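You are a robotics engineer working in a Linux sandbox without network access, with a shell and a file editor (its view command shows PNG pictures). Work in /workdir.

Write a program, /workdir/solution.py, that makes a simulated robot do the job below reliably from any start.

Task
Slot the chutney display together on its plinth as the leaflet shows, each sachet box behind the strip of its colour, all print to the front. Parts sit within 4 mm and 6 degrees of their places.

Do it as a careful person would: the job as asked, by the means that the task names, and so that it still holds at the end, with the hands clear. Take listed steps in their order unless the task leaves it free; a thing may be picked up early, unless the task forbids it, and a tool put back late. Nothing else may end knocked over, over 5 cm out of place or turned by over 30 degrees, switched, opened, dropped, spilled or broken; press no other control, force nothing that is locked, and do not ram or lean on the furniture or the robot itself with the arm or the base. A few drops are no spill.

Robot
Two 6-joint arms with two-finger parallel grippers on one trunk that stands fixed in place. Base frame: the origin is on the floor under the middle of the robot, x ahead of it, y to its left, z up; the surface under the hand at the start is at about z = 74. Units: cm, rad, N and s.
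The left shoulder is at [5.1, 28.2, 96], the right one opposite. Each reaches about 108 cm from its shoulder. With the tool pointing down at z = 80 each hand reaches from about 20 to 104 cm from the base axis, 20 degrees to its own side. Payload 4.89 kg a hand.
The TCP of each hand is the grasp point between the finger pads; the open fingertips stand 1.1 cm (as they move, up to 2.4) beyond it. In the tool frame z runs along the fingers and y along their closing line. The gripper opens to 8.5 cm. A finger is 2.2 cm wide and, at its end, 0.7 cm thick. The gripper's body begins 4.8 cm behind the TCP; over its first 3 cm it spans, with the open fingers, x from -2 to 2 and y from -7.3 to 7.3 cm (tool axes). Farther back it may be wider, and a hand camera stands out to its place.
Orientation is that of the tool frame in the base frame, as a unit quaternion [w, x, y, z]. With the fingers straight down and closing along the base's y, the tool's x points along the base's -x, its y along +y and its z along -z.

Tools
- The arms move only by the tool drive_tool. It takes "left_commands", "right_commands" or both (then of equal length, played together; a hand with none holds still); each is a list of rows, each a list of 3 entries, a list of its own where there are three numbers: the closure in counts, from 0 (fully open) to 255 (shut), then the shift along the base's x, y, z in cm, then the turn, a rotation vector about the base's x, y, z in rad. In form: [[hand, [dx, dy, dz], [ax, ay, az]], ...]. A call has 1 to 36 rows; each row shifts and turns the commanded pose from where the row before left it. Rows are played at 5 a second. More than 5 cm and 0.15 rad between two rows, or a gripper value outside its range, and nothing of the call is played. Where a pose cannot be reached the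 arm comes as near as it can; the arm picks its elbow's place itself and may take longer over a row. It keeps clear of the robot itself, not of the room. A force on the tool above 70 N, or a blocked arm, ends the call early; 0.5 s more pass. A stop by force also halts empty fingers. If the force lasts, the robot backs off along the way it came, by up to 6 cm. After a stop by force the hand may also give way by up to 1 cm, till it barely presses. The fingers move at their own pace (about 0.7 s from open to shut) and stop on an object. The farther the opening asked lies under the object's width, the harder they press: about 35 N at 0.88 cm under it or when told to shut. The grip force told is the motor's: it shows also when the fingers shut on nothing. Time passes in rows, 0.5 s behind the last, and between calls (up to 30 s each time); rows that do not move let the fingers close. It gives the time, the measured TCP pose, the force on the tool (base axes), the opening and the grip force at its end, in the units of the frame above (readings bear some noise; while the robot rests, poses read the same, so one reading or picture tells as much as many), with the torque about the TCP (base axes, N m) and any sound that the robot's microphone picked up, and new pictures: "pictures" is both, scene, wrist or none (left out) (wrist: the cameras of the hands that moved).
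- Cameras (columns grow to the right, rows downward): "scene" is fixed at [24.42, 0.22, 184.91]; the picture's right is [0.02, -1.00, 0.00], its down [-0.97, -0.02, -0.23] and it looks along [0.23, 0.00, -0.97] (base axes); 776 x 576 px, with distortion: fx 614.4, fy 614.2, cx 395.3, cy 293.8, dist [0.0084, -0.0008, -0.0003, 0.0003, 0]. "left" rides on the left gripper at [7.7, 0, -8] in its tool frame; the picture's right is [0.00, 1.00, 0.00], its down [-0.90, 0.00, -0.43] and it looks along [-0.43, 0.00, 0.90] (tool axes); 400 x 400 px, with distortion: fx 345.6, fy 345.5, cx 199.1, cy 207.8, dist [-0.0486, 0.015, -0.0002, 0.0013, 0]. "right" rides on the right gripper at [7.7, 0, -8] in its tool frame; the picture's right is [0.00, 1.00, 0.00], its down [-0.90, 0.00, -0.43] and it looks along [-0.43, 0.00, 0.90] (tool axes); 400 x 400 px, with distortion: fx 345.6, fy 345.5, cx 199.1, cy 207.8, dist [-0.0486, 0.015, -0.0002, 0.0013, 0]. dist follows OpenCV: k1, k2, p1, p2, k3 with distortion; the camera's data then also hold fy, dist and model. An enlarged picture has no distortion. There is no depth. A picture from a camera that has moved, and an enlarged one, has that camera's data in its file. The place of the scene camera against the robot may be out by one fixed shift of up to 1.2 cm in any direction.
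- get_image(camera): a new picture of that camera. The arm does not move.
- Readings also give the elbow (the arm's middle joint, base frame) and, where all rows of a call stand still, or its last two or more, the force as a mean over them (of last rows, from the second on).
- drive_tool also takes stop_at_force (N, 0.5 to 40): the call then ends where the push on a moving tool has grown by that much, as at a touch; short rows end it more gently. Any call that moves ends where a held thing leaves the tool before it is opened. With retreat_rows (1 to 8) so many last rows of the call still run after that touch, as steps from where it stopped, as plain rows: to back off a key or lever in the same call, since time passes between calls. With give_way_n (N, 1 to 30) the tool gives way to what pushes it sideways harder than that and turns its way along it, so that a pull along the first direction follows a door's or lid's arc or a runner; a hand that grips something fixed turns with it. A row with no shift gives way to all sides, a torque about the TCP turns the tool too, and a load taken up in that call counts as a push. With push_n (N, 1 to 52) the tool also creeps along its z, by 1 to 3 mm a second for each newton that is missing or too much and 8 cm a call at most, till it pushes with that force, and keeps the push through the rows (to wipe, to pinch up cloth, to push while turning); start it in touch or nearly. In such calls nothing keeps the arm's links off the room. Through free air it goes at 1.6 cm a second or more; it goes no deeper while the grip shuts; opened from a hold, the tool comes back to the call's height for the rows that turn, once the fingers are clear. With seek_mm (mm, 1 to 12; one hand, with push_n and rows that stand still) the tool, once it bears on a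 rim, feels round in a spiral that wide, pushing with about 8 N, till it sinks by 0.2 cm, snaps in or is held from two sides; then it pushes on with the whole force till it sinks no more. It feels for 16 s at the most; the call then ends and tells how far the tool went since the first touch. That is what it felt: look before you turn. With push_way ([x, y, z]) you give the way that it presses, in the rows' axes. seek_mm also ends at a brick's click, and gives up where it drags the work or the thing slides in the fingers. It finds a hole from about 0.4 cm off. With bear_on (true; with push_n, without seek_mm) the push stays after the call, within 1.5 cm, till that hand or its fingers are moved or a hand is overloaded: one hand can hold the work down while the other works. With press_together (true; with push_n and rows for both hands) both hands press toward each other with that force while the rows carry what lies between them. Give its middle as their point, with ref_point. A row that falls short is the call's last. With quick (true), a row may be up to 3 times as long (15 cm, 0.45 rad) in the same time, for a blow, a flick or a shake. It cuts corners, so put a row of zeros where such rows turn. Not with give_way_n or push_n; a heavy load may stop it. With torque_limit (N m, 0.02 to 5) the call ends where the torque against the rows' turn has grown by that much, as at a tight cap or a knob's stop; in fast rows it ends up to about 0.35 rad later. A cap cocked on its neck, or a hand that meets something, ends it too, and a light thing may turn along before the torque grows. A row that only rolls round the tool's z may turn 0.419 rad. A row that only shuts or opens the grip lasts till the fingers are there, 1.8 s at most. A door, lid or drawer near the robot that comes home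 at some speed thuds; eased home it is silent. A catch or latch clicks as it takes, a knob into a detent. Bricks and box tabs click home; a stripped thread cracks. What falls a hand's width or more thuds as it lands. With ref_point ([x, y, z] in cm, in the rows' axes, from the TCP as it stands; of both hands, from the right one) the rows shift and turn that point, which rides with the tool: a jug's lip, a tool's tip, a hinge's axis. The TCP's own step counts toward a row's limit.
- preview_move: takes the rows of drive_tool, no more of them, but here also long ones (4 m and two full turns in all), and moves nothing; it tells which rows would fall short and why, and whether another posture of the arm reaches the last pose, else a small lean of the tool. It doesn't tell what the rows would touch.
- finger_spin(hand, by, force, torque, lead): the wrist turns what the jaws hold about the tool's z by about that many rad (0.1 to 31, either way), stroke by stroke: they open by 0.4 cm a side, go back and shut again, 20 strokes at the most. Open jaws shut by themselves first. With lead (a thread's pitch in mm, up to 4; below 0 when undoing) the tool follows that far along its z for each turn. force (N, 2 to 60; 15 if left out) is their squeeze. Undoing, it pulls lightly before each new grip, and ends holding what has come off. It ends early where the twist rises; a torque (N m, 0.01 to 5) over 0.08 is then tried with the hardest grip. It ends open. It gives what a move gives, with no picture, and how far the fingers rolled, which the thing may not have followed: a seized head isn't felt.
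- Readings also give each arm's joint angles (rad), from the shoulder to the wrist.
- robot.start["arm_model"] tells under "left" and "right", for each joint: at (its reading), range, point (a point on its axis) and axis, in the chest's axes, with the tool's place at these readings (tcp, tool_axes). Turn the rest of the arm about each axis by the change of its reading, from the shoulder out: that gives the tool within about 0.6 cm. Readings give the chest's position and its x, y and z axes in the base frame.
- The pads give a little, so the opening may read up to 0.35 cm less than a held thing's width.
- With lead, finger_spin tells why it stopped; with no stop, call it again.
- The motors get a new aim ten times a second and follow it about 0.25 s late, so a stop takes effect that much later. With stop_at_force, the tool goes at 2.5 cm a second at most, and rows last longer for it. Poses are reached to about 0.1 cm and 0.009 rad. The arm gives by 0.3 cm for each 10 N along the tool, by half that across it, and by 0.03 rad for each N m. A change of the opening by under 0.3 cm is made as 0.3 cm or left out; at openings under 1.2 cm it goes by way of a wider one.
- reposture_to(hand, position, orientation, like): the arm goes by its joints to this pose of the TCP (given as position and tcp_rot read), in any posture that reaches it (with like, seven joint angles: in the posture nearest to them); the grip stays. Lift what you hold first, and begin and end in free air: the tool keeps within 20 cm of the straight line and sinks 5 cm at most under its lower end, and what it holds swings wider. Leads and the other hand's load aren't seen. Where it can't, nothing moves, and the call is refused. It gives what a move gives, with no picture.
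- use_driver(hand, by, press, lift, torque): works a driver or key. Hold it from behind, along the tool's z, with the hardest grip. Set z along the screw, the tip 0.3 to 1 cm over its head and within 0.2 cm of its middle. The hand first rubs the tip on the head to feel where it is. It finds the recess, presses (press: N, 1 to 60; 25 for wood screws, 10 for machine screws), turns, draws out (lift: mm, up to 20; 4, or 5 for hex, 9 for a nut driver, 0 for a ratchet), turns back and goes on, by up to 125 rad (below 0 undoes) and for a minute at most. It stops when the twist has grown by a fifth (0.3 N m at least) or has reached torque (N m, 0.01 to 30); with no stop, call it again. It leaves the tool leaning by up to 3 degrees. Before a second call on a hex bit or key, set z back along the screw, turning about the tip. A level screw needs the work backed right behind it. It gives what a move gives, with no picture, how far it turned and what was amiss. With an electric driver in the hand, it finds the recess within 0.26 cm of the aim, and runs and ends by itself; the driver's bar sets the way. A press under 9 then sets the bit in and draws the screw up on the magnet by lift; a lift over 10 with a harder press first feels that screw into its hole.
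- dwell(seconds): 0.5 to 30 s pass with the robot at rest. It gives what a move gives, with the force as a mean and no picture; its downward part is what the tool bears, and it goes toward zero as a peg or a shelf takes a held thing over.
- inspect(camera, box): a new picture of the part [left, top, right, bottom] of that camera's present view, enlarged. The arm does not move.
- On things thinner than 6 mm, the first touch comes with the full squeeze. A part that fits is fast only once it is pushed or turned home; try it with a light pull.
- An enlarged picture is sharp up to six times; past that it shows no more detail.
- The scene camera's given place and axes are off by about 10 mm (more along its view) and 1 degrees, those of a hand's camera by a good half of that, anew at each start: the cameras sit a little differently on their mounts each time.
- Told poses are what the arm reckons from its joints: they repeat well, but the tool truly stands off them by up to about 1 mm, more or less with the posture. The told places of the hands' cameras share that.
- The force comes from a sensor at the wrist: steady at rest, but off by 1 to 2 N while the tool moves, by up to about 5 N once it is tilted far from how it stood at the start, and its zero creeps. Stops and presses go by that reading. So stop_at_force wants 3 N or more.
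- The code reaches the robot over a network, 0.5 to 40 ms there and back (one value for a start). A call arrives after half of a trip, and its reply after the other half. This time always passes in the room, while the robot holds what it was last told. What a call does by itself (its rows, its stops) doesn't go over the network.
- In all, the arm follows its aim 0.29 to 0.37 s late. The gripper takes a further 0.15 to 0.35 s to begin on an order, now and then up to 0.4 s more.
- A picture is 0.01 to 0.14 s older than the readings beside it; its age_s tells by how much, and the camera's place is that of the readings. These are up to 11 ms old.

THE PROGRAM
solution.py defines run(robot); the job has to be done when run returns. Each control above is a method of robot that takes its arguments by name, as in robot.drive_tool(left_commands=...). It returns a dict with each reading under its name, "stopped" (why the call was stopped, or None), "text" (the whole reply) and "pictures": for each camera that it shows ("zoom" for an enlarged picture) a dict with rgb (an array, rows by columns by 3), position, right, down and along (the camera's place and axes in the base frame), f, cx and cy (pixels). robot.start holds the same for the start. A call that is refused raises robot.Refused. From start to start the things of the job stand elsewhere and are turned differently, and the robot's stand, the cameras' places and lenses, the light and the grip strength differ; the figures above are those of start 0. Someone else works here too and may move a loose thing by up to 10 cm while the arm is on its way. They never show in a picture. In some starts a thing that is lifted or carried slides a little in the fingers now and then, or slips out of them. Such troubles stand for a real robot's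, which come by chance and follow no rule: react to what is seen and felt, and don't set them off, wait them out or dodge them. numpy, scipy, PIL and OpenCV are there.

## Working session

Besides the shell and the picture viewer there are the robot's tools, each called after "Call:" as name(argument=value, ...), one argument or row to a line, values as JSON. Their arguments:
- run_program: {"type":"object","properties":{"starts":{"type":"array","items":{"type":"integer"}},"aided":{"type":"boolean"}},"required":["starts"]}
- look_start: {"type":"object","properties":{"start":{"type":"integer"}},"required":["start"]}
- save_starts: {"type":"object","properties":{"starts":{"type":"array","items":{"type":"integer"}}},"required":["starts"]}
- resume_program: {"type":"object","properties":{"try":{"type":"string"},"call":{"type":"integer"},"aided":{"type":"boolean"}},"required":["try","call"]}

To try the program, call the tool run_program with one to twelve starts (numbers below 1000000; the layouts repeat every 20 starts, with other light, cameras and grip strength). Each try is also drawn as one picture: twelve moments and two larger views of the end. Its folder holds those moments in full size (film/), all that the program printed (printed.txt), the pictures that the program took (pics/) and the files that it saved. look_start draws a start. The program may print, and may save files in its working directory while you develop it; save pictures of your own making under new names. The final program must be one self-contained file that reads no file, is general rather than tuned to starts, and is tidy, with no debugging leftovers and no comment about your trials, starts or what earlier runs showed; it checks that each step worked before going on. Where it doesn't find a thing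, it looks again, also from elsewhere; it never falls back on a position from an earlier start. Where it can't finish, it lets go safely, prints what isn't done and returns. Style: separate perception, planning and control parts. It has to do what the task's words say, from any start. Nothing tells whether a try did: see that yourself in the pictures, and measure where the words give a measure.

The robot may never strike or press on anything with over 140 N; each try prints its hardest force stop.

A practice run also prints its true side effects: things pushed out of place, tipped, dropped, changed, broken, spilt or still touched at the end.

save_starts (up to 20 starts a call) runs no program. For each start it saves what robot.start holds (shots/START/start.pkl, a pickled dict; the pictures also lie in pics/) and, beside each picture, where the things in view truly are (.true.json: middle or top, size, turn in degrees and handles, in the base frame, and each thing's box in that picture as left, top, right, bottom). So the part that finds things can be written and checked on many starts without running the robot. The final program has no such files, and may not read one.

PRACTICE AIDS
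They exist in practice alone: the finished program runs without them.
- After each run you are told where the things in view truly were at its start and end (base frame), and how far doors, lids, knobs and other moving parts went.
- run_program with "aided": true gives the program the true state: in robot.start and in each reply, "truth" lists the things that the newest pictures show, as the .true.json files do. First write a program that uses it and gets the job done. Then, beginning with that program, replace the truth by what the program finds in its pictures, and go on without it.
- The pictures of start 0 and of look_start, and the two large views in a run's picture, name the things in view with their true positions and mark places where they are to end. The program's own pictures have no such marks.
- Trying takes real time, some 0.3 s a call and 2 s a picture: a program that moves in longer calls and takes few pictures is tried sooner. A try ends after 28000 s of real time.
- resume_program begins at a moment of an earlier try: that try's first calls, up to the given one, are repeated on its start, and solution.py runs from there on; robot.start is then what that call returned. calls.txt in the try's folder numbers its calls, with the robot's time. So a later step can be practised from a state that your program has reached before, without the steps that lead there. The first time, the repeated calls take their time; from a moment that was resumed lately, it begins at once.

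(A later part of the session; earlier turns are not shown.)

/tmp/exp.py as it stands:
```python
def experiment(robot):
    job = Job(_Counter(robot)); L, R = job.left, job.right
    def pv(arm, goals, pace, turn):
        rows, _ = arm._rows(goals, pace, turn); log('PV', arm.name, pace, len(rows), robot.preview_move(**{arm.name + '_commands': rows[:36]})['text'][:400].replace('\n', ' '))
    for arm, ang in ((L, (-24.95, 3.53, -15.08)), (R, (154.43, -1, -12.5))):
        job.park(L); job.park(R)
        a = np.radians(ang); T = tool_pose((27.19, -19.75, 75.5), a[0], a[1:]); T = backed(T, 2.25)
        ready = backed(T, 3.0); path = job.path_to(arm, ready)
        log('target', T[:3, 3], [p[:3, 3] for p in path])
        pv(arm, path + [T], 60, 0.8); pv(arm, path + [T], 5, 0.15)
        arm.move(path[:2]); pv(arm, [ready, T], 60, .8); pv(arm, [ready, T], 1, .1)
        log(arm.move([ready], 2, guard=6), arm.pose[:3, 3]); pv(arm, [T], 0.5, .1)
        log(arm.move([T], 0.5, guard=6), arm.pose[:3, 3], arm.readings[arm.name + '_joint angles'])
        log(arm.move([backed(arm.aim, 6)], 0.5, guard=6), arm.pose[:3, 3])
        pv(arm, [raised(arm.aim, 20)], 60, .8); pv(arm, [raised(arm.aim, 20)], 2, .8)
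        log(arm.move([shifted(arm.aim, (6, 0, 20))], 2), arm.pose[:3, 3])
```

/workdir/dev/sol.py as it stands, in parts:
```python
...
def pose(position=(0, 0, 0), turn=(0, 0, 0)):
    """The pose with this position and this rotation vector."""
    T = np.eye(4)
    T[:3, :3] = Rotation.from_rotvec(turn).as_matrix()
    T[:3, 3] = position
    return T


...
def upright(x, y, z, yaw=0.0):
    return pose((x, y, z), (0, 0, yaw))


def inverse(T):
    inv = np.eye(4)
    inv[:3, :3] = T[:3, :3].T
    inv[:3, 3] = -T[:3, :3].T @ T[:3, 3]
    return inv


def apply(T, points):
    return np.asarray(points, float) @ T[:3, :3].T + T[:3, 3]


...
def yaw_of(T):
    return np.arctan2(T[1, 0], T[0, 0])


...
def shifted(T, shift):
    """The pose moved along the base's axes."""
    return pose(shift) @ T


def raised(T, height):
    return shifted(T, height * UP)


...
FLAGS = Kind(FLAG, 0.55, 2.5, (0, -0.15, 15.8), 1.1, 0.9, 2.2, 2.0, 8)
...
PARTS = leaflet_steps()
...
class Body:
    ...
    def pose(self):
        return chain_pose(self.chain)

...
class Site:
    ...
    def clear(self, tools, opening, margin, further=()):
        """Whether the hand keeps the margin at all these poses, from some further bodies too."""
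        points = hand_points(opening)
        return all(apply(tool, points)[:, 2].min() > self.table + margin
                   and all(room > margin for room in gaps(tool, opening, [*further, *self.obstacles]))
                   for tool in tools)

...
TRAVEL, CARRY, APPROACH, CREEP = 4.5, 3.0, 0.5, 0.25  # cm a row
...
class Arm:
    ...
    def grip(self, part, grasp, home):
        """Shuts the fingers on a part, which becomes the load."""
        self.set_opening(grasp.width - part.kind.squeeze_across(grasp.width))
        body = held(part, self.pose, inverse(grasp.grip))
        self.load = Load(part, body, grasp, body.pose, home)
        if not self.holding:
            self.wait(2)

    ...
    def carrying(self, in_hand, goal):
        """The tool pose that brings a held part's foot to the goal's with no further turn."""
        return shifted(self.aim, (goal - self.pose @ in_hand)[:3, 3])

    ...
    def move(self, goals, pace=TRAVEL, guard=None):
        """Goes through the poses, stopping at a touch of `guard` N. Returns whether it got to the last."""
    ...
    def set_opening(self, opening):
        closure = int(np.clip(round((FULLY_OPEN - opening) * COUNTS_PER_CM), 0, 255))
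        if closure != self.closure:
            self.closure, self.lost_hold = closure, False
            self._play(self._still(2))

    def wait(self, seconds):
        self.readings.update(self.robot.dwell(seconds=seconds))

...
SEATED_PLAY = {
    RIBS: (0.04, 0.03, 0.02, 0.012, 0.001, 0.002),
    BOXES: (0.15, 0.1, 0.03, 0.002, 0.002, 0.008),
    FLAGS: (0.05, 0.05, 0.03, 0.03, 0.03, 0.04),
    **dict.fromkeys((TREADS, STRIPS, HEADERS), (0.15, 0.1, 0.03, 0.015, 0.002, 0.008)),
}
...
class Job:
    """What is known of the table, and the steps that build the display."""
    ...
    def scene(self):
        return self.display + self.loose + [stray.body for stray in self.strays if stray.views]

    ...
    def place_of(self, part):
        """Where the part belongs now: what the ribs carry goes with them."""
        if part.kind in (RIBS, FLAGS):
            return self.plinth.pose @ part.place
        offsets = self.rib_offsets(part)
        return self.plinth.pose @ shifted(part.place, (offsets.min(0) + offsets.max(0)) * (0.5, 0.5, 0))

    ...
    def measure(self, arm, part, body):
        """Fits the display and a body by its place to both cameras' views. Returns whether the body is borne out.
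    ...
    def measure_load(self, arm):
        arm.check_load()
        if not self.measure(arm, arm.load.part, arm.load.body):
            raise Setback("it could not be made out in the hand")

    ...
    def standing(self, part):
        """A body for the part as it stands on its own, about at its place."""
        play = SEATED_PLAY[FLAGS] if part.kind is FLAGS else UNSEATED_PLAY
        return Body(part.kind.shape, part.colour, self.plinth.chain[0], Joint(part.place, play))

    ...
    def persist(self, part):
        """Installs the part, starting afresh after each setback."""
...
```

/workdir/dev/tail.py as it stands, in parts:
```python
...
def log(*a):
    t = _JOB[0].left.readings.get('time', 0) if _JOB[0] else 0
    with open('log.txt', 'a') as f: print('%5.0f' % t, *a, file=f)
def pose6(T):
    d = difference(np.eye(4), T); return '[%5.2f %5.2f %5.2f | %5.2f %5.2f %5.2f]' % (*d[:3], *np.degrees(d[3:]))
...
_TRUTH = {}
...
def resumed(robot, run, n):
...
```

```bash
cd /workdir; for d in runs/0[23][0-9]_* runs/04*; do if grep -q "PLACED flag" $d/log.txt 2>/dev/null; then echo "$(basename $d): $(grep -c ' free ' $d/log.txt) $(grep 'PLACED flag' $d/log.txt | tail -1 | cut -c1-100)"; fi; done; ls runs/042_start31 | head -30; ls runs/042_start31 | wc -l
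```

```text
020_start3: 0   876 PLACED flag [ 0.04  0.04  0.07 |  0.20 -0.98  0.08]
021_start4: 0   811 PLACED flag [ 0.10  0.03  0.04 |  0.66 -0.43 -0.68]
021_start6: 0  1059 PLACED flag [-0.06 -0.14  0.04 | -0.28  0.19  0.62]
022_start0: 0  1085 PLACED flag [-0.06  0.03  0.06 |  2.15 -0.05 -0.04]
022_start2: 0  1134 PLACED flag [ 0.26  0.02  0.05 |  1.07 -0.74  0.14]
022_start7: 1  1099 PLACED flag [ 0.08  0.05  0.08 |  1.36 -0.40  0.01]
022_start8: 0  1335 PLACED flag [ 0.10  0.05  0.07 |  2.70 -0.27 -0.11]
022_start9: 0  1140 PLACED flag [ 0.04  0.02  0.05 |  0.94 -0.21  0.20]
023_start0: 0   366 PLACED flag [ 0.00  0.00  0.01 |  0.50 -1.18  0.16]
023_start8: 0   399 PLACED flag [ 0.01  0.03  0.02 |  1.65 -0.14  0.23]
024_start6: 1   381 PLACED flag [-0.27 -0.15  0.03 |  0.50  3.14  0.15]
024_start9: 0   491 PLACED flag [-0.02  0.01 -0.02 |  0.09  2.34 -0.03]
025_start12: 6  1074 PLACED flag [ 0.10  0.00  0.03 |  1.34  0.55  0.05]
025_start15: 5  1031 PLACED flag [ 0.10  0.03  0.04 |  0.51 -0.45 -0.13]
029_start16: 2   876 PLACED flag True [ 0.06  0.03  0.10 |  1.64  0.14 -0.09]
029_start19: 3   858 PLACED flag True [ 0.20  0.01  0.04 |  0.41 -0.88  0.06]
030_start17: 2   903 PLACED flag True [ 0.02 -0.02  0.02 |  0.49 -0.12  0.09]
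031_start0: 1   939 PLACED flag True [ 0.01 -0.00  0.02 |  0.85 -0.07  0.25]
031_start1: 1   974 PLACED flag True [ 0.03 -0.01  0.01 |  0.93 -0.22  0.18]
031_start3: 1  1235 PLACED flag True [ 0.02 -0.01  0.03 |  0.32 -0.72  0.31]
038_start24: 1   820 PLACED flag True [ 0.03 -0.01  0.02 |  0.03  0.43 -0.02]
038_start25: 1   910 PLACED flag True [ 0.01 -0.00  0.03 |  0.58 -0.29  0.18]
038_start27: 2   811 PLACED flag True [ 0.03 -0.01  0.03 |  0.65 -1.24  0.05]
038_start28: 1   824 PLACED flag True [ 0.04 -0.00  0.02 |  0.51 -1.27  0.04]
038_start29: 1   879 PLACED flag True [ 0.03 -0.01  0.02 |  0.46 -1.51  0.19]
042_start30: 1   809 PLACED flag True [ 0.02 -0.02  0.01 |  0.43 -0.30  0.08]
042_start31: 3  1030 PLACED flag True [ 0.02  0.03  0.02 |  2.56 -0.13  0.19]
042_start32: 2   798 PLACED flag True [ 0.01 -0.05  0.03 |  0.10  0.75  0.22]
042_start33: 3   856 PLACED flag True [ 0.03 -0.03  0.01 | -2.61 -0.13  0.08]
042_start34: 2   839 PLACED flag True [ 0.03 -0.01  0.03 |  0.47 -0.11  0.18]
c0081.pkl
c0110.pkl
c0143.pkl
c0176.pkl
c0205.pkl
c0235.pkl
c0253.pkl
c0255.pkl
c0285.pkl
c0288.pkl
c0331.pkl
c0360.pkl
c0413.pkl
c0443.pkl
c0472.pkl
c0502.pkl
c0531.pkl
c0560.pkl
calls.txt
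d001.jpg
d002.jpg
d003.jpg
d004.jpg
d005.jpg
d006.jpg
d007.jpg
d008.jpg
d009.jpg
d010.jpg
d011.jpg
167
```

```bash
cd /workdir; for d in 038_start24 038_start25 038_start27 038_start28 038_start29 042_start30 042_start32 042_start33 042_start34; do echo == $d; awk '/inspect yellow/{f=1} f' runs/$d/log.txt | grep "stood up\| free \|seated?\|stopped\|gripped\|feel\|line up" | sed "s/['\"]//g; s/  */ /g; s/the force on the tool changed by as much//" | cut -c1-150; done
```

```text
== 038_start24
 776 gripped 1.12 31.0 [-0.5 0.1 0.9]
 793 line up flag [ 0.36 0.17 -0.07 | 0.21 -0.60 0.37] ribs 
 798 right stopped: stopped in row 6 (right hand): the force on the tool changed by as muc [50.68, -7.97, 94.41] [0.1, 0.2, 0.8] 1.08
 803 right stopped: stopped in row 2 (right hand): it sank and bears again, or is held fro [50.81, -8.1, 92.59] [-0.3, 0.7, 1.1] 1.08
 803 feel [ 0.13 -0.13 -1.82]
 803 seated? [ 0.05 0.01 0.11 | -0.56 -0.39 -0.06]
 807 stood up [-0.02 -0.10 0.10 | -0.37 1.00 -0.47] [0.5 0.3 2.1] [-0.2, -0.01, 0.0]
 813 free True [ 0.03 -0.03 0.05 | -0.11 0.33 -0.09]
== 038_start25
 870 gripped 1.08 18.1 [0.1 0.5 0.1]
 886 line up flag [ 0.16 0.14 -0.02 | 0.34 -0.09 -0.21] ribs 
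 893 seated? [ 0.05 -0.01 0.09 | 0.38 -0.38 -0.06]
 897 stood up [ 0.05 -0.05 0.09 | -0.16 0.69 0.02] [0.8 0.7 1.4] [-0.14, 0.05, 0.03]
 903 free True [ 0.00 -0.02 0.04 | 0.46 -0.33 0.16]
== 038_start27
 757 gripped 1.08 34.5 [-0.1 -0.1 0.9]
 773 line up flag [-0.08 0.12 0.09 | 0.32 -0.08 0.07] ribs 
 780 seated? [ 0.03 0.02 0.09 | -0.18 -0.08 0.08]
 784 stood up [ 0.07 -0.07 0.11 | 0.03 0.50 0.24] [ 0.7 -0.8 3.9] [-0.19, -0.17, -0.01]
 790 free True [ 0.01 0.01 0.05 | 1.40 2.30 0.00]
 794 gripped 1.08 35.5 [ 0.4 -0.1 -0.2]
 798 stood up [-0.01 -0.07 0.12 | 0.01 1.01 -0.08] [-0.6 -0.6 2.8] [0.01, -0.25, 0.0]
 804 free True [ 0.03 -0.02 0.05 | 0.63 -1.26 0.03]
== 038_start28
 786 gripped 1.09 21.7 [0.7 0.2 1.7]
 801 line up flag [ 0.03 -0.01 -0.08 | 0.11 0.09 0.02] ribs 
 808 seated? [ 0.11 0.05 0.07 | -0.10 -0.26 -0.00]
 812 stood up [ 0.06 -0.06 0.05 | -0.19 0.63 -0.00] [ 0.3 -0.4 4.4] [-0.04, -0.15, -0.01]
 818 free True [ 0.03 -0.00 0.04 | 0.55 -1.30 -0.12]
== 038_start29
 839 gripped 1.08 23.5 [ 0. -0.3 0.6]
 855 line up flag [ 0.18 0.09 -0.03 | 0.26 -0.29 0.18] ribs 
 862 seated? [ 0.03 0.03 0.10 | 0.30 -0.42 0.15]
 866 right stopped: stopped in row 4 (right hand): the force on the tool changed by as muc [56.14, -18.81, 92.58] [0.0, -0.2, 0.2] 1.08
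 866 stood up [-0.02 -0.03 0.11 | -0.01 0.98 0.15] [ 0. -0.2 0.2] [-0.03, 0.0, -0.02]
 872 free True [ 0.04 -0.02 0.05 | 0.45 -1.64 -0.03]
== 042_start30
 770 gripped 1.08 27.6 [ 0.1 -0.1 1.1]
 786 line up flag [ 0.02 0.06 0.23 | 0.13 0.08 0.05] ribs 
 793 seated? [ 0.11 -0.03 0.08 | -0.28 0.12 0.05]
 796 stood up [ 0.02 -0.10 0.07 | -0.35 0.93 0.04] [ 0.6 -1.2 3.2] [-0.23, -0.08, 0.02]
 803 free True [ 0.02 -0.02 0.05 | 0.45 -0.41 0.06]
== 042_start32
 738 gripped 1.08 31.1 [-0.1 -0.1 1. ]
 755 line up flag [-0.09 -0.02 0.06 | 0.16 -0.12 -0.13] ribs 
 760 right stopped: stopped in row 6 (right hand): the force on the tool changed by as muc [55.5, -12.73, 94.46] [0.2, -1.0, 0.3] 1.08
 768 right stopped: stopped in row 2 (right hand): it sank and bears again, or is held fro [55.54, -13.05, 92.62] [0.2, -0.1, 1.3] 1.08
 768 feel [ 0.04 -0.32 -1.84]
 768 seated? [ 0.11 -0.03 0.12 | -0.50 0.29 -0.04]
 771 stood up [-0.14 -0.07 0.11 | -0.38 1.27 -0.04] [ 0.3 -1. 2.8] [-0.31, -0.24, -0.03]
 777 free True [ 0.03 -0.00 0.04 | 1.06 2.30 -0.03]
 781 gripped 1.08 35.1 [1.3 0.3 0.6]
 785 right stopped: stopped in row 4 (right hand): the force on the tool changed by as muc [55.37, -13.05, 92.63] [-0.1, 0.4, 1.1] 1.08
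 785 stood up [ 0.01 0.03 0.11 | 0.31 0.65 -0.05] [-0.1 0.4 1.1] [-0.12, -0.01, -0.01]
 791 free True [ 0.01 -0.02 0.04 | 0.15 0.65 0.05]
== 042_start33
 784 gripped 1.08 29.5 [-0.3 -0.5 0.2]
 801 line up flag [ 0.01 -0.11 0.07 | -0.08 -0.02 -0.10] ribs 
 808 seated? [ 0.09 -0.02 0.11 | -0.13 -0.21 -0.08]
 812 right stopped: stopped in row 3 (right hand): the force on the tool changed by as muc [49.53, -12.45, 92.52] [0.6, -1.3, 0.1] 1.08
 812 stood up [ 0.08 -0.02 0.14 | 0.01 0.76 -0.08] [ 0.6 -1.3 0.1] [-0.12, -0.05, 0.0]
 818 free True [ 0.00 0.04 0.03 | 2.57 -0.12 -0.24]
 822 gripped 1.12 29.4 [ 1.3 -0.5 -0.5]
 826 right stopped: stopped in row 3 (right hand): the force on the tool changed by as muc [49.46, -12.49, 92.69] [0.0, -0.4, -0.3] 1.08
 826 stood up [ 0.06 -0.01 0.10 | 0.18 0.74 -0.12] [ 0. -0.4 -0.3] [0.05, -0.03, -0.01]
 835 free True [ 0.01 0.05 0.03 | 2.59 0.30 -0.14]
 839 gripped 1.08 29.8 [ 2.3 -0.8 0.2]
 843 right stopped: stopped in row 4 (right hand): the force on the tool changed by as muc [49.4, -12.4, 92.63] [0.2, -0.1, 0.5] 1.08
 843 stood up [ 0.05 -0.09 0.11 | 0.02 0.27 -0.18] [ 0.2 -0.1 0.5] [-0.03, -0.06, -0.01]
 849 free True [ 0.03 -0.03 0.04 | -2.62 -0.14 -0.19]
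== 042_start34
 768 gripped 1.08 17.9 [-0.3 -0.5 0.1]
 784 line up flag [ 0.08 -0.11 0.01 | 0.04 0.22 -0.27] ribs 
 789 right stopped: stopped in row 6 (right hand): the force on the tool changed by as muc [59.17, -2.63, 94.29] [0.0, 0.3, -0.5] 1.08
 807 feel [ 0.09 -0.19 -1.91]
 807 seated? [ 0.09 0.02 0.10 | -0.51 0.44 0.84]
 811 stood up [ 0.15 -0.11 0.10 | -0.27 0.69 0.35] [ 0.2 -0.2 4.6] [-0.06, 0.01, -0.01]
 817 free True [ 0.01 0.04 0.03 | 2.66 2.19 -0.03]
 822 gripped 1.08 19.0 [ 1.5 0.4 -0.7]
 826 stood up [-0.03 -0.13 0.08 | -0.38 0.92 0.07] [-0.2 -0.7 0.8] [0.03, -0.2, -0.01]
 832 free True [ 0.03 -0.01 0.04 | 0.43 -0.19 0.18]
```

```bash
cd /workdir; cat dev/rs.sh; cat build.sh; cat dev/tail.py; cat dev/snap.py | head -150; ls dev; grep checkpoint runs/042_start3[134]/log.txt | grep flag
```

```text
#!/bin/bash
# rs.sh RUN N "mishaps" [last part name]
cat > /tmp/exp.py <<X
def experiment(robot):
    job = resumed(robot, '$1', $2); _MISHAPS.extend([$3])
    try:
        if '$4':
            for part in PARTS:
                job.persist(part)
                if part.name == '$4': break
        else: job.build()
        print('done')
    except Setback as s: print('Stopped', s)
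    for arm in (job.left, job.right): job.park(arm)
X
/workdir/build.sh dev /tmp/exp.py
#!/bin/bash
# build.sh dev  -> solution.py with logging;  build.sh final -> clean solution.py;  always dev/sol.py (clean)
cd /workdir; cat src/[0-9]*.py | grep -v '#DEV$' > dev/sol.py
if [ "$1" = dev ]; then cat src/[0-9]*.py dev/snap.py dev/tail.py $2 > solution.py; fi
if [ "$1" = final ]; then cp dev/sol.py solution.py; fi
python3 -m py_compile dev/sol.py solution.py


# ---- dev only ----
import pickle, time, traceback
np.set_printoptions(precision=2, suppress=True, linewidth=200)
_LOG = []; _N = [0]; _JOB = [None]
def log(*a):
    t = _JOB[0].left.readings.get('time', 0) if _JOB[0] else 0
    with open('log.txt', 'a') as f: print('%5.0f' % t, *a, file=f)
def pose6(T):
    d = difference(np.eye(4), T); return '[%5.2f %5.2f %5.2f | %5.2f %5.2f %5.2f]' % (*d[:3], *np.degrees(d[3:]))
def show(b):
    return '%s %s yaw %.1f tilt %.1f' % (b.colour, b.centre, np.degrees(yaw_of(b.pose)), np.degrees(np.arccos(min(1, b.pose[2, 2]))))
def dump(name, views, matches):
    ims = []
    for view in views:
        im = np.clip(view.image * min(2.0, 120 / view.image.mean()), 0, 255).astype(np.uint8)[:, :, ::-1]
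        s = 1.6; im = cv2.resize(im, None, fx=s, fy=s, interpolation=cv2.INTER_CUBIC)
        for m in matches:
            if m.view is view and m.count:
                for p, o in zip(view.project(apply(m.body.pose, m.local)), m.found & (abs(m.misfit()) < 1.2)):
                    cv2.circle(im, tuple(np.round(((p + 0.5) * s - 0.5) * 4).astype(int).tolist()), 4, (255, 255, 0) if o else (255, 0, 255), -1, cv2.LINE_AA, 2)
        ims.append(im)
    _N[0] += 1; cv2.imwrite('d%03d.jpg' % _N[0], np.hstack(ims)); log('   dump', _N[0], name)
_TRUTH = {}
def truth_note(reply):
    t = reply.get('truth')
    if t:
        L = t.get('things', t) if isinstance(t, dict) else t
        for th in L:
            if isinstance(th, dict) and 'centre' in th: _TRUTH.setdefault(reply.get('time', 0), []).append(th)
        for k in sorted(_TRUTH)[:-2]: del _TRUTH[k]
    return reply
def truth_error(job, body):
    L = [t for k in _TRUTH for t in _TRUTH[k]]
    if not L: return ''
    out = []
    for b in (body, job.plinth):
        t = min(L, key=lambda t: np.linalg.norm(np.array(t['centre']) - b.centre) + np.abs(np.array(t['size']) - (b.shape.upper - b.shape.lower)).sum())
        out.append((b.centre - t['centre'], (np.degrees(yaw_of(b.pose)) - t['yaw'] + 90) % 180 - 90, t.get('tilt')))
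    R = job.plinth.pose[:3, :3].T
    return 'ERR rel %s yaw %.1f tilt %s plinth %s' % (R @ (out[0][0] - out[1][0]), out[0][1] - out[1][1], out[0][2], out[1][0])
class _Counter:
    def __init__(self, robot, n=0): self._r, self.n, self.start, self.Refused = robot, n, robot.start, robot.Refused
    def __getattr__(self, k):
        f = getattr(self._r, k)
        def call(**a):
            self.n += 1; return f(**a)
        return call
def checkpoint(job, tag):
    n = job.left.robot.n; freeze(job, 'c%04d.pkl' % n); log('   checkpoint', n, tag)
def keep(name, *things):
    freeze(things, 'm%03d.pkl' % (_N[0] + 1))
def trouble(job, part, setback):
    print('%.0f SETBACK' % job.left.readings['time'], part.name, setback)
    log('   at', [(a.name, a.pose[:3, 3], a.width) for a in (job.left, job.right)])
    checkpoint(job, 'setback')
_MISHAPS = []   # (part name, stage, height share, across share)
def mishap(job, arm, stage, path=None):
    for m in _MISHAPS:
        if arm.load and m[0] == arm.load.part.name and m[1] == stage:
            _MISHAPS.remove(m)
            if m[2] == 'slide':
                g = np.array(arm.load.grasp.tips); j = arm.load.body.chain[2]
                j.T = j.T @ pose(g + (m[3][0], 0, m[3][1]), (0, m[3][2], 0)) @ pose(-g); log('SLID', m); return
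            if path:
                goal = shifted(arm.aim, m[2] * (path[0] - arm.aim)[:3, 3])
                goals = [goal]
                if m[3]:
                    steps = steps_between(path[0], path[1], 1.0, 0.05); goals = [path[0], steps[int(m[3] * (len(steps) - 1))]]
                arm.move(goals, CARRY)
            arm.set_opening(arm.load.grasp.width + 0.9); arm.lost_hold = True; arm.wait(0.5)
            log('MISHAP', m, arm.pose[:3, 3]); arm.check_load()
_init = Job.__init__
def _init2(self, robot):
    _init(self, robot); _JOB[0] = self
Job.__init__ = _init2
_run = run
def run(robot):
    try: experiment(robot) if 'experiment' in globals() else _run(_Counter(robot))
    except SystemExit: pass
    except Exception: print(traceback.format_exc()[-900:])
def resumed(robot, run, n):
    job = thaw('/workdir/runs/%s/c%04d.pkl' % (run, n), _Counter(robot, n)); _JOB[0] = job
    for k, v in dict(stand=None, strays=[], homes={}, setbacks=0, tried=[]).items(): job.__dict__.setdefault(k, v)
    if 'back' not in job.__dict__: job.sides = (job.extent[0][1] - 3, job.extent[1][1] + 3); job.back = max(job.plinth.centre[0] + 27, job.extent[1][0] + 10)
    job.left.readings.update({k: v for k, v in robot.start.items() if k != 'text'})
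    for arm in (job.left, job.right):
        if np.linalg.norm(difference(arm.aim, arm.pose)) > 0.3: print('DIVERGED', arm.name); arm.aim = arm.pose
    return job

# ---- dev only: snapshots ----
import pickle, io, os
def _named():
    g = globals(); d = {k: v for k, v in g.items() if isinstance(v, (Shape, Kind)) or (isinstance(v, type) and k in ('Job', 'Arm', 'Load', 'Body', 'Joint', 'Grasp', 'Stray'))}
    d.update({'part:' + p.name: p for p in PARTS}); return d
_view_init = View.__init__
def _view_init2(self, picture, mount, screens=(), tint=None):
    _view_init(self, picture, mount, screens, tint); self._picture = picture
View.__init__ = _view_init2
def freeze(obj, path):
    names = {id(v): k for k, v in _named().items()}
    class P(pickle.Pickler):
        def persistent_id(self, o):
            if id(o) in names: return ('name', names[id(o)])
            if isinstance(o, Shape): return ('grip', round(2 * o.prisms[0].lower[1], 1))
            if hasattr(o, 'drive_tool') and not isinstance(o, type): return ('robot',)
            if isinstance(o, View):
                p = {k: v for k, v in o._picture.items() if k != 'rgb'}
                return ('view', p, cv2.imencode('.png', np.ascontiguousarray(o._picture['rgb']))[1].tobytes(), o.chain, o.screens, o.tint)
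            if isinstance(o, dict) and 'pictures' in o: return ('readings', {k: v for k, v in o.items() if k not in ('pictures', 'truth')})
    with open(path, 'wb') as f: P(f, 4).dump(obj)
def thaw(path, robot=None):
    names = _named(); shared = {}
    class U(pickle.Unpickler):
        def persistent_load(self, p):
            if p[0] == 'name': return names[p[1]]
            if p[0] == 'grip': return gripper_shape(p[1])
            if p[0] == 'robot': return robot
            if p[0] == 'readings': shared.update(p[1]); shared['pictures'] = {}; return shared
            v = View(dict(p[1], rgb=cv2.imdecode(np.frombuffer(p[2], np.uint8), 1)), p[3][1], p[4], p[5]); v.chain = p[3]; return v
    return U(open(path, 'rb')).load()
__pycache__
cal1.py
cal2.py
data.py
ed.py
exp_a.py
exp_drop.py
exp_flag.py
exp_slips.py
explore_base.py
geo1.py
geo2.py
geo3.py
lg.sh
mont.py
mounts.pkl
rect.py
rs.sh
sm.sh
snap.py
sol.py
t1.py
t2.py
tail.py
tb.py
tcal.py
tf.py
tf1.py
tf2.py
tf3.py
tf4.py
tf5.py
tfl.py
tl.py
tr.py
ts.py
ts2.py
util.py
runs/042_start31/log.txt:  894    checkpoint 560 flag
runs/042_start33/log.txt:  762    checkpoint 490 flag
runs/042_start34/log.txt:  746    checkpoint 481 flag
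```

```bash
cd /workdir; cat > dev/exp_flag2.py <<'X'
RUN, CALL = '042_start33', 490
VARIANTS = [(0, -0.15, 0.13, -0.005, 0.008, 0), (0, -0.15, 0.13, -0.005, 0.008, 1), (0.12, -0.15, 0.13, -0.005, 0.008, 1),
            (0, -0.25, 0.13, 0, 0, 1), (0, -0.25, 0.13, 0, 0, 0)]
def true_miss(job, flag):
    L = [t for k in _TRUTH for t in _TRUTH[k]]
    ts = [min(L, key=lambda t: np.linalg.norm(np.array(t['centre']) - b.centre) + np.abs(np.array(t['size']) - (b.shape.upper - b.shape.lower)).sum()) for b in (flag, job.plinth)]
    yaw = yaw_of(job.plinth.pose); yaw += np.radians((ts[1]['yaw'] - np.degrees(yaw) + 90) % 180 - 90)
    return apply(inverse(upright(*ts[1]['centre'][:2], 74, yaw)), ts[0]['centre']) - (12, -6.15, 11.2), ts[0].get('tilt')
def trials(job, arm):
    load = arm.load
    for k in range(25):
        v = VARIANTS[k % len(VARIANTS)]
        goal = job.place_of(load.part) @ pose(v[:3], (v[3], v[4], 0))
        foot = (arm.pose @ load.in_hand)[:3, 3]
        erect = shifted(goal, foot - goal[:3, 3])
        ok = arm.move([T @ inverse(arm.load.in_hand) for T in (erect, raised(erect, 0.3), raised(goal, 0.3))], CREEP, guard=12)
        ok2 = arm.move([arm.carrying(arm.load.in_hand, goal)], CREEP, guard=12)
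        stood = pose6(inverse(job.place_of(load.part)) @ arm.pose @ arm.load.in_hand), arm.force
        if v[5]:
            arm.set_opening(FLAGS.width + 0.35); w = arm.width; arm.wait(1)
        else: w = 0
        arm.set_opening(FLAGS.width + FLAGS.slack)
        arm.wait(3)
        flag = job.standing(load.part)
        seen = job.measure(arm, load.part, flag)
        log("TRIAL", k % len(VARIANTS), ok, ok2, *stood, w, "->", seen, pose6(inverse(job.place_of(load.part)) @ flag.pose), *true_miss(job, flag))
        arm.move([flag.pose @ load.grasp.grip], CREEP, guard=4)
        arm.grip(load.part, load.grasp, load.home)
        job.measure_load(arm); load = arm.load
    raise SystemExit
def experiment(robot):
    job = resumed(robot, RUN, CALL)
    Job.settle_flag = trials
    job.persist(PARTS[-1])
X
./build.sh dev dev/exp_flag2.py
```

```text
(no output)
```

Call:
resume_program(
  try="042_start33",
  call=490,
  aided=true,
)

```text
start 33: the program ran to its end; ended at 1215 s after 307 calls; force stops 0; side effects: none; picture: runs/043_start33/film.png
truly, at the start (base frame, cm): display plinth middle [56.3, -0.5, 75.2], turned -93.0 degrees; stepped rib middle [58.2, 29.2, 84.0], turned -106.0 degrees; stepped rib middle [63.0, 27.9, 84.0], turned -106.0 degrees; stepped rib middle [67.8, 26.5, 84.0], turned -106.0 degrees; display tread middle [37.7, -28.6, 75.6], turned -98.0 degrees; orange front strip middle [43.8, 33.4, 77.6], turned -106.0 degrees; mango sachet box middle [62.9, -24.7, 76.8], turned -89.0 degrees; display tread middle [45.9, -29.7, 75.6], turned -98.0 degrees; green front strip middle [48.6, 32.0, 77.6], turned -106.0 degrees; mint sachet box middle [38.0, -4.9, 76.8], turned 113.0 degrees; display tread middle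 [54.2, -30.8, 75.6], turned -98.0 degrees; purple front strip middle [39.0, 34.8, 77.6], turned -106.0 degrees; date sachet box middle [67.5, -27.0, 76.8], turned -90.0 degrees; red header board middle [53.4, 30.6, 81.1], turned -106.0 degrees; star flag middle [62.1, -40.7, 85.2], turned -77.0 degrees; tread rest middle [45.9, -29.7, 74.7], turned -98.0 degrees
truly, at the end (base frame, cm): display plinth middle [55.2, -1.0, 75.2], turned -96.0 degrees; stepped rib middle [56.0, 6.4, 83.9], turned -6.0 degrees; stepped rib middle [55.2, -1.0, 83.9], turned -6.0 degrees; stepped rib middle [54.3, -8.5, 83.9], turned -6.0 degrees; display tread middle [48.9, -0.3, 80.6], turned 84.0 degrees; orange front strip middle [46.3, 0.0, 79.8], turned -96.0 degrees; mango sachet box middle [49.0, -0.5, 83.7], turned -96.0 degrees; display tread middle [54.9, -1.0, 85.1], turned -96.0 degrees; green front strip middle [52.2, -0.7, 84.3], turned -96.0 degrees; mint sachet box middle [55.0, -1.0, 88.2], turned -96.0 degrees; display tread middle [60.8, -1.6, 89.6], turned -96.0 degrees; purple front strip middle [58.2, -1.4, 88.8], turned -96.0 degrees; date sachet box middle [60.8, -1.8, 92.7], turned -96.0 degrees; red header board middle [64.1, -2.1, 95.9], turned -96.0 degrees; star flag middle [47.3, -12.2, 85.2], turned -96.0 degrees; tread rest middle [45.9, -29.7, 74.7], turned -98.0 degrees
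```

```bash
cd /workdir; grep "TRIAL" runs/043_start33/log.txt | sed "s/['\"]//g; s/  */ /g" | sort -s -k3,3n | cut -c1-200; grep -c stopped runs/043_start33/log.txt; cat runs/043_start33/printed.txt
```

```text
 819 TRIAL 0 True True [ 0.03 -0.12 0.21 | -0.07 0.61 -0.23] [ 2.2 -0.1 0.9] 0 -> True [ 0.02 0.05 0.03 | 2.59 0.28 -0.22] [ 0.16 -0.32 0. ] 3
 901 TRIAL 0 True True [ 0.06 -0.01 0.23 | 0.60 -0.03 -0.02] [ 2.9 -1.4 2.6] 0 -> True [ 0.01 0.05 0.03 | 2.54 -0.04 -0.16] [-0.04 -0.43 0. ] 3
 981 TRIAL 0 True True [ 0.06 0.00 0.30 | 0.46 0.09 0.08] [ 2.5 -1.2 1.8] 0 -> True [ 0.01 0.05 0.03 | 2.50 0.02 -0.24] [-0.02 -0.33 0. ] 3
 1063 TRIAL 0 True True [ 0.02 -0.05 0.21 | 0.20 0.51 0.14] [ 1.3 -0.7 0.9] 0 -> True [-0.01 0.05 0.03 | 2.50 -0.08 -0.19] [ 0.01 -0.33 0. ] 3
 1143 TRIAL 0 True True [ 0.05 -0.03 0.10 | 0.24 0.01 0.06] [ 1.6 -1.5 1.4] 0 -> True [ 0.02 -0.00 0.06 | 0.51 -0.19 -0.05] [-0.09 -0.34 0. ] 3
 836 TRIAL 1 True True [ 0.09 -0.10 0.16 | 0.10 0.37 -0.09] [ 2.1 -0.6 1.7] 1.4 -> True [ 0.05 -0.01 0.03 | 0.87 -0.57 4.85] [ 0.04 -0.03 0. ] 1
 919 TRIAL 1 True True [ 0.00 -0.05 0.16 | 0.26 0.23 0.10] [ 1.6 -1.2 1.3] 1.4 -> True [ 0.03 -0.02 0.03 | 1.06 0.26 5.55] [ 0.06 -0.33 0. ] 1
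 999 TRIAL 1 True True [ 0.01 -0.08 0.13 | 0.08 0.01 -0.06] [ 1.7 -1.8 1.6] 1.4 -> True [ 0.04 -0.01 0.04 | 0.56 -0.22 0.05] [-0.03 -0.23 0. ] 3
 1080 TRIAL 1 True True [ 0.02 -0.13 0.13 | 0.03 0.48 -0.04] [ 1.1 -0.9 1.4] 1.48 -> True [ 0.03 -0.02 0.04 | 0.67 -0.46 3.86] [-0.01 -0.13 0. ] 3
 1160 TRIAL 1 True True [-0.02 -0.01 0.25 | 0.59 0.60 0.06] [ 2.5 -1.5 1.6] 1.4 -> True [-0.01 0.05 0.03 | 2.46 -0.01 -0.44] [-0.07 -0.54 0. ] 3
 853 TRIAL 2 True True [ 0.08 -0.06 0.20 | 0.11 0.69 -0.28] [1.4 0. 0.4] 1.4 -> True [ 0.02 0.04 0.02 | 2.50 -0.00 -0.23] [ 0.06 -0.33 0. ] 3
 936 TRIAL 2 True True [ 0.21 -0.08 0.14 | 0.23 0.18 -0.25] [ 2.3 -0.1 1.8] 1.4 -> True [ 0.06 0.01 0.04 | 1.20 -0.31 -0.06] [-0.04 -0.33 0. ] 3
 1016 TRIAL 2 True True [ 0.11 -0.11 0.16 | 0.17 0.62 -0.01] [1.9 0.7 2.2] 1.4 -> True [ 0.01 0.04 0.03 | 2.51 1.55 0.03] [ 0.29 -0.41 0. ] 3
 1097 TRIAL 2 True True [ 0.08 -0.05 0.18 | 0.35 0.41 0.11] [ 2. -1.1 0.9] 1.4 -> True [ 0.00 0.05 0.03 | 2.52 -0.02 -0.21] [ 0.02 -0.43 0. ] 3
 1178 TRIAL 2 True True [ 0.11 -0.08 0.12 | 0.37 0.34 0.44] [1.9 0.3 1.4] 1.4 -> True [ 0.01 0.05 0.03 | 2.47 0.01 -0.33] [ 0.04 -0.33 0. ] 3
 871 TRIAL 3 True True [ 0.08 -0.10 0.31 | 0.98 -0.25 -0.04] [ 3.4 -1.9 2.4] 1.4 -> True [ 0.02 0.05 0.04 | 2.58 -0.24 -0.14] [-0.04 -0.43 0. ] 3
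 952 TRIAL 3 True True [ 0.09 -0.06 0.19 | 0.89 -0.42 0.01] [ 3.1 -1. 1.5] 1.4 -> True [ 0.02 0.05 0.05 | 2.54 -0.25 -0.02] [-0.04 -0.43 0. ] 3
 1034 TRIAL 3 True True [ 0.05 -0.11 0.23 | 0.82 -0.46 -0.00] [ 2.2 -1.8 2. ] 1.4 -> True [ 0.03 0.04 0.05 | 2.51 -0.19 0.04] [-0. -0.53 0. ] 3
 1114 TRIAL 3 True True [ 0.06 -0.10 0.27 | 1.00 -0.24 0.08] [ 3.2 -0.9 1.9] 1.4 -> True [ 0.02 0.06 0.05 | 2.42 -0.32 -0.11] [ 0.02 -0.43 0. ] 3
 1195 TRIAL 3 True True [-0.01 -0.08 0.19 | 0.99 0.11 0.05] [ 3.2 -0.6 1.5] 1.4 -> True [ 0.02 0.06 0.03 | 2.47 -0.06 -0.22] [ 0.05 -0.43 0. ] 3
 886 TRIAL 4 True True [ 0.06 -0.08 0.25 | 0.78 -0.31 0.08] [ 2.5 -1.9 2.5] 0 -> True [ 0.03 0.05 0.05 | 2.56 -0.32 -0.08] [-0.04 -0.43 0. ] 3
 967 TRIAL 4 True True [ 0.03 -0.06 0.27 | 1.22 -0.08 0.01] [ 2.8 -1.6 2.4] 0 -> True [ 0.03 0.05 0.05 | 2.54 -0.18 -0.06] [-0.03 -0.53 0. ] 3
 1049 TRIAL 4 True True [ 0.01 -0.05 0.25 | 0.91 -0.31 -0.07] [ 2.5 -2.6 1.5] 0 -> True [ 0.00 0.05 0.06 | 2.54 -0.38 -0.13] [-0. -0.53 0. ] 3
 1129 TRIAL 4 True True [ 0.05 -0.07 0.21 | 1.30 -0.26 -0.07] [ 3.2 -1. 1.5] 0 -> True [ 0.01 0.07 0.03 | 2.52 -0.12 -0.19] [-0.08 -0.44 0. ] 3
 1210 TRIAL 4 True True [ 0.00 -0.12 0.29 | 0.73 -0.19 0.02] [ 3.3 -1.4 2.5] 0 -> True [ 0.00 0.05 0.03 | 2.49 -0.08 -0.13] [-0.05 -0.44 0. ] 3
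2
```

```bash
cd /workdir; ls runs/043_start33 | grep -v "^[dmc][0-9]"; ls runs/043_start33/film runs/043_start33/pics | head -30; grep -n "" runs/043_start33/log.txt | sed -n '/ 1143 /,+0p;/^[0-9]*: *113[0-9]/p' | cut -c1-260; cat dev/exp_flag.py | head -40
```

```text
calls.txt
film
film.png
log.txt
pics
printed.txt
solution.py
runs/043_start33/film:
00_0s.png
01_41s.png
02_82s.png
03_139s.png
04_199s.png
05_293s.png
06_407s.png
07_564s.png
08_737s.png
09_910s.png
10_1066s.png
11_1215s.png

runs/043_start33/pics:
540_left.json
540_left.png
546_zoom.json
546_zoom.png
552_right.json
552_right.png
561_zoom.json
561_zoom.png
562_right.json
562_right.png
567_zoom.json
567_zoom.png
568_right.json
568_right.png
574_zoom.json
197: 1134 gripped 1.08 29.8 [ 2.2 -1.2 -0.1]
198: 1134    dump 44 measure
199: 1134    support ['0.88/60', '1.00/97', '0.90/141', '0.85/79'] slip [-0.02  0.03 -0.12 |  0.44  0.44  0.19] plinth [ 0.02  0.01  0.01 | -0.00 -0.00 -0.20] view [ 0.03 -0.00 -0.08 |  
200: 1134    display 0.90 cover 0.81 ERR rel [ 0.05 -0.01  0.06] yaw 0.0 tilt 3 plinth [-0.   -0.01 -0.07] print None
201: 1143    dump 45 measure
202: 1143    support ['0.98/59', '0.96/97', '0.91/143', '0.76/85'] slip [ 0.02 -0.00  0.06 |  0.51 -0.19 -0.05] plinth [ 0.01 -0.07 -0.01 |  0.00 -0.01  0.04] view [-0.05 -0.07 -0.08 | -
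203: 1143    display 0.91 cover 0.88 ERR rel [-0.    0.11  0.01] yaw -0.1 tilt 3 plinth [-0.08 -0.01 -0.08] print (0.15062111801242237, np.True_)
204: 1143 TRIAL 0 True True [ 0.05 -0.03  0.10 |  0.24  0.01  0.06] [ 1.6 -1.5  1.4] 0 -> True [ 0.02 -0.00  0.06 |  0.51 -0.19 -0.05] [-0.09 -0.34  0.  ] 3
def experiment(robot):
    job = Job(_Counter(robot)); job.set_up()
    part = PARTS[-1]
    job.survey(part)
    for k in range(8):
        try:
            job.install(part, False); body = job.placed.pop(part); job.loose.append(Body(body.shape, body.colour, Joint(body.pose)))
        except Setback as s:
            log('SETBACK', s); job.recover(part)
```

```bash
cd /workdir; python3 - <<'X'
import json,glob
f=sorted(glob.glob('shots/*/pics/*scene.true.json'))[0]
d=json.load(open(f)); L=d.get('things',d) if isinstance(d,dict) else d
for t in L:
    if 'flag' in str(t): print(t)
X
grep "ERR rel" runs/043_start33/log.txt | awk '$1>810' | sed "s/['\"]//g; s/  */ /g" | cut -c1-100 | head -24
```

```text
{'name': 'star flag', 'centre': [60.8, -35.6, 85.2], 'size': [6.8, 1.1, 21.4], 'yaw': -88.0, 'tilt': 3, 'foot_top_z': [74.5, 95.9], 'box': [596, 210, 654, 245]}
 819 display 0.91 cover 0.88 ERR rel [-0.05 -0.05 -0.04] yaw -0.2 tilt 3 plinth [ 0.01 -0.06 -0.05] 
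 823 display 0.91 cover 0.83 ERR rel [-0. -0.05 0.04] yaw -0.0 tilt 3 plinth [ 0.04 -0.04 0.02] prin
 836 display 0.91 cover 0.86 ERR rel [-0.05 -0.1 -0.03] yaw 4.8 tilt 1 plinth [-0.01 -0.04 -0.03] pr
 841 display 0.91 cover 0.83 ERR rel [0.11 0.03 0.09] yaw -0.1 tilt 1 plinth [ 0.01 0.04 -0.05] prin
 853 display 0.91 cover 0.86 ERR rel [-0.02 -0.05 -0.05] yaw -0.2 tilt 3 plinth [-0.05 -0.02 -0.04] 
 858 display 0.92 cover 0.85 ERR rel [0.01 0.03 0.06] yaw 0.0 tilt 3 plinth [-0.02 -0.05 -0.03] prin
 871 display 0.91 cover 0.82 ERR rel [ 0.03 0.04 -0.03] yaw -0.1 tilt 3 plinth [-0.07 0.03 -0. ] pri
 876 display 0.92 cover 0.83 ERR rel [ 0.07 -0.01 0.05] yaw -0.0 tilt 3 plinth [-0.05 0.01 -0.03] pr
 886 display 0.91 cover 0.85 ERR rel [ 0. -0. -0.01] yaw -0.1 tilt 3 plinth [-0.08 0.02 -0.02] print
 891 display 0.91 cover 0.83 ERR rel [ 0.02 -0.05 0.05] yaw -0.1 tilt 3 plinth [ 0.01 -0.01 -0.01] p
 901 display 0.91 cover 0.88 ERR rel [ 0.01 -0.05 -0.04] yaw -0.2 tilt 3 plinth [-0.06 0.01 -0.04] p
 906 display 0.91 cover 0.84 ERR rel [-0.01 0. 0.04] yaw 0.0 tilt 3 plinth [-0.03 -0.06 0. ] print N
 919 display 0.91 cover 0.85 ERR rel [-0. 0.01 -0.03] yaw 5.6 tilt 1 plinth [-0.08 -0.03 -0.01] prin
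 923 display 0.91 cover 0.83 ERR rel [-0.01 0.04 0.05] yaw 1.9 tilt 1 plinth [-0.06 -0.01 -0.03] pri
 936 display 0.91 cover 0.79 ERR rel [-0.01 0.03 -0.01] yaw -0.1 tilt 3 plinth [-0. -0.02 -0.01] pri
 940 display 0.91 cover 0.79 ERR rel [-0.04 -0.05 0.06] yaw 0.0 tilt 1 plinth [-0.03 -0.03 0.01] pri
 952 display 0.92 cover 0.85 ERR rel [-0.05 -0.1 -0.02] yaw -0.0 tilt 3 plinth [-0.01 -0.03 0. ] pri
 957 display 0.92 cover 0.80 ERR rel [ 0.03 -0.03 0.05] yaw 0.0 tilt 3 plinth [ 0.01 -0.06 -0. ] pri
 967 display 0.91 cover 0.82 ERR rel [-0.05 -0.02 -0.01] yaw -0.1 tilt 3 plinth [-0.08 -0.07 -0.02] 
 972 display 0.91 cover 0.86 ERR rel [0.05 0.04 0.05] yaw 0.1 tilt 3 plinth [-0.05 0.01 -0. ] print 
 981 display 0.92 cover 0.88 ERR rel [ 0.04 -0.07 -0.04] yaw -0.2 tilt 3 plinth [-0. 0.03 -0.03] pri
 986 display 0.91 cover 0.85 ERR rel [ 0.02 -0.02 0.04] yaw 0.0 tilt 3 plinth [-0.02 -0.01 0.01] pri
 999 display 0.91 cover 0.82 ERR rel [ 0.01 0.1 -0.01] yaw -1.0 tilt 3 plinth [-0.05 0.01 0. ] print
 1004 display 0.91 cover 0.85 ERR rel [ 0.05 -0.01 0.05] yaw -1.0 tilt 3 plinth [0.01 0. 0.01] print
```

View /workdir/runs/043_start33/d045.jpg

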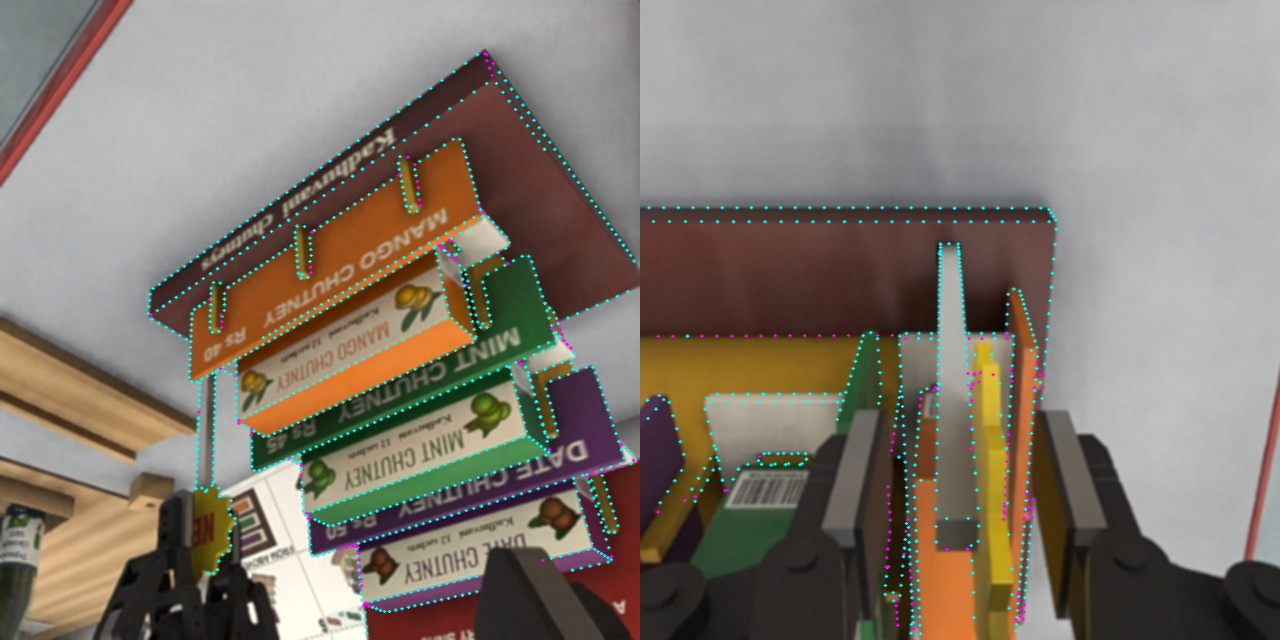

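```bash
cd /workdir; python3 - <<'X'
s=open('dev/exp_flag2.py').read()
a=s.index('VARIANTS ='); b=s.index('def true_miss')
s=s[:a]+'''# dx, ay, cage, back, end
VARIANTS = [(0, 0.008, 1.5, 1.0, 0.0), (0, 0.008, 1.5, 1.0, 0.2), (0.1, 0.008, 2.0, 1.25, -0.2), (0, 0, 1.5, 0.8, 0.1), (0, 0.016, 2.0, 1.2, -0.3)]
SEATED_PLAY[FLAGS] = (0.05, 0.05, 0.03, 0.03, 0.03, 0.008)
'''+s[b:]
a=s.index('        goal = job.place_of'); b=s.index('        arm.set_opening(FLAGS.width + FLAGS.slack)')
s=s[:a]+'''        place = job.place_of(load.part); goal = place @ pose((v[0], 0, 0.13), (0, v[1], 0))
        foot = (arm.pose @ load.in_hand)[:3, 3]
        erect = shifted(goal, foot - goal[:3, 3])
        ok = arm.move([T @ inverse(arm.load.in_hand) for T in (erect, raised(erect, 0.3), raised(goal, 0.3))], CREEP, guard=12)
        ok2 = arm.move([arm.carrying(arm.load.in_hand, goal)], CREEP, guard=12)
        stood = pose6(inverse(job.place_of(load.part)) @ arm.pose @ arm.load.in_hand), arm.force
        arm.set_opening(v[2]); w = arm.width; mid = arm.aim
        arm.move([shifted(mid, v[3] * place[:3, 1])], CREEP, guard=5); w = (w, arm.force)
        arm.move([shifted(mid, v[4] * place[:3, 1])], 0.1, guard=5)
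        _TRUTH.clear()
'''+s[b:]
open('dev/exp_flag2.py','w').write(s)
X
./build.sh dev dev/exp_flag2.py
```

```text
(no output)
```

Call:
resume_program(
  try="042_start33",
  call=490,
  aided=true,
)

```text
start 33: the program ran to its end; ended at 1319 s after 352 calls; force stops 0; side effects: none; picture: runs/044_start33/film.png
truly, at the start (base frame, cm): display plinth middle [56.3, -0.5, 75.2], turned -93.0 degrees; stepped rib middle [58.2, 29.2, 84.0], turned -106.0 degrees; stepped rib middle [63.0, 27.9, 84.0], turned -106.0 degrees; stepped rib middle [67.8, 26.5, 84.0], turned -106.0 degrees; display tread middle [37.7, -28.6, 75.6], turned -98.0 degrees; orange front strip middle [43.8, 33.4, 77.6], turned -106.0 degrees; mango sachet box middle [62.9, -24.7, 76.8], turned -89.0 degrees; display tread middle [45.9, -29.7, 75.6], turned -98.0 degrees; green front strip middle [48.6, 32.0, 77.6], turned -106.0 degrees; mint sachet box middle [38.0, -4.9, 76.8], turned 113.0 degrees; display tread middle [54.2, -30.8, 75.6], turned -98.0 degrees; purple front strip middle [39.0, 34.8, 77.6], turned -106.0 degrees; date sachet box middle [67.5, -27.0, 76.8], turned -90.0 degrees; red header board middle [53.4, 30.6, 81.1], turned -106.0 degrees; star flag middle [62.1, -40.7, 85.2], turned -77.0 degrees; tread rest middle [45.9, -29.7, 74.7], turned -98.0 degrees
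truly, at the end (base frame, cm): display plinth middle [56.2, -0.6, 75.2], turned -93.0 degrees; stepped rib middle [56.5, 6.9, 83.9], turned -3.0 degrees; stepped rib middle [56.1, -0.6, 83.9], turned -3.0 degrees; stepped rib middle [55.7, -8.1, 83.9], turned -3.0 degrees; display tread middle [49.8, -0.2, 80.6], turned 87.0 degrees; orange front strip middle [47.2, -0.1, 79.8], turned -93.0 degrees; mango sachet box middle [49.9, -0.4, 83.7], turned -93.0 degrees; display tread middle [55.8, -0.5, 85.1], turned -93.0 degrees; green front strip middle [53.1, -0.4, 84.3], turned -93.0 degrees; mint sachet box middle [55.9, -0.5, 88.2], turned -93.0 degrees; display tread middle [61.8, -0.8, 89.6], turned -93.0 degrees; purple front strip middle [59.2, -0.7, 88.8], turned -93.0 degrees; date sachet box middle [61.8, -0.9, 92.7], turned -93.0 degrees; red header board middle [65.1, -1.0, 95.9], turned -93.0 degrees; star flag middle [49.0, -12.7, 85.2], turned -93.0 degrees; tread rest middle [45.9, -29.7, 74.7], turned -98.0 degrees
```

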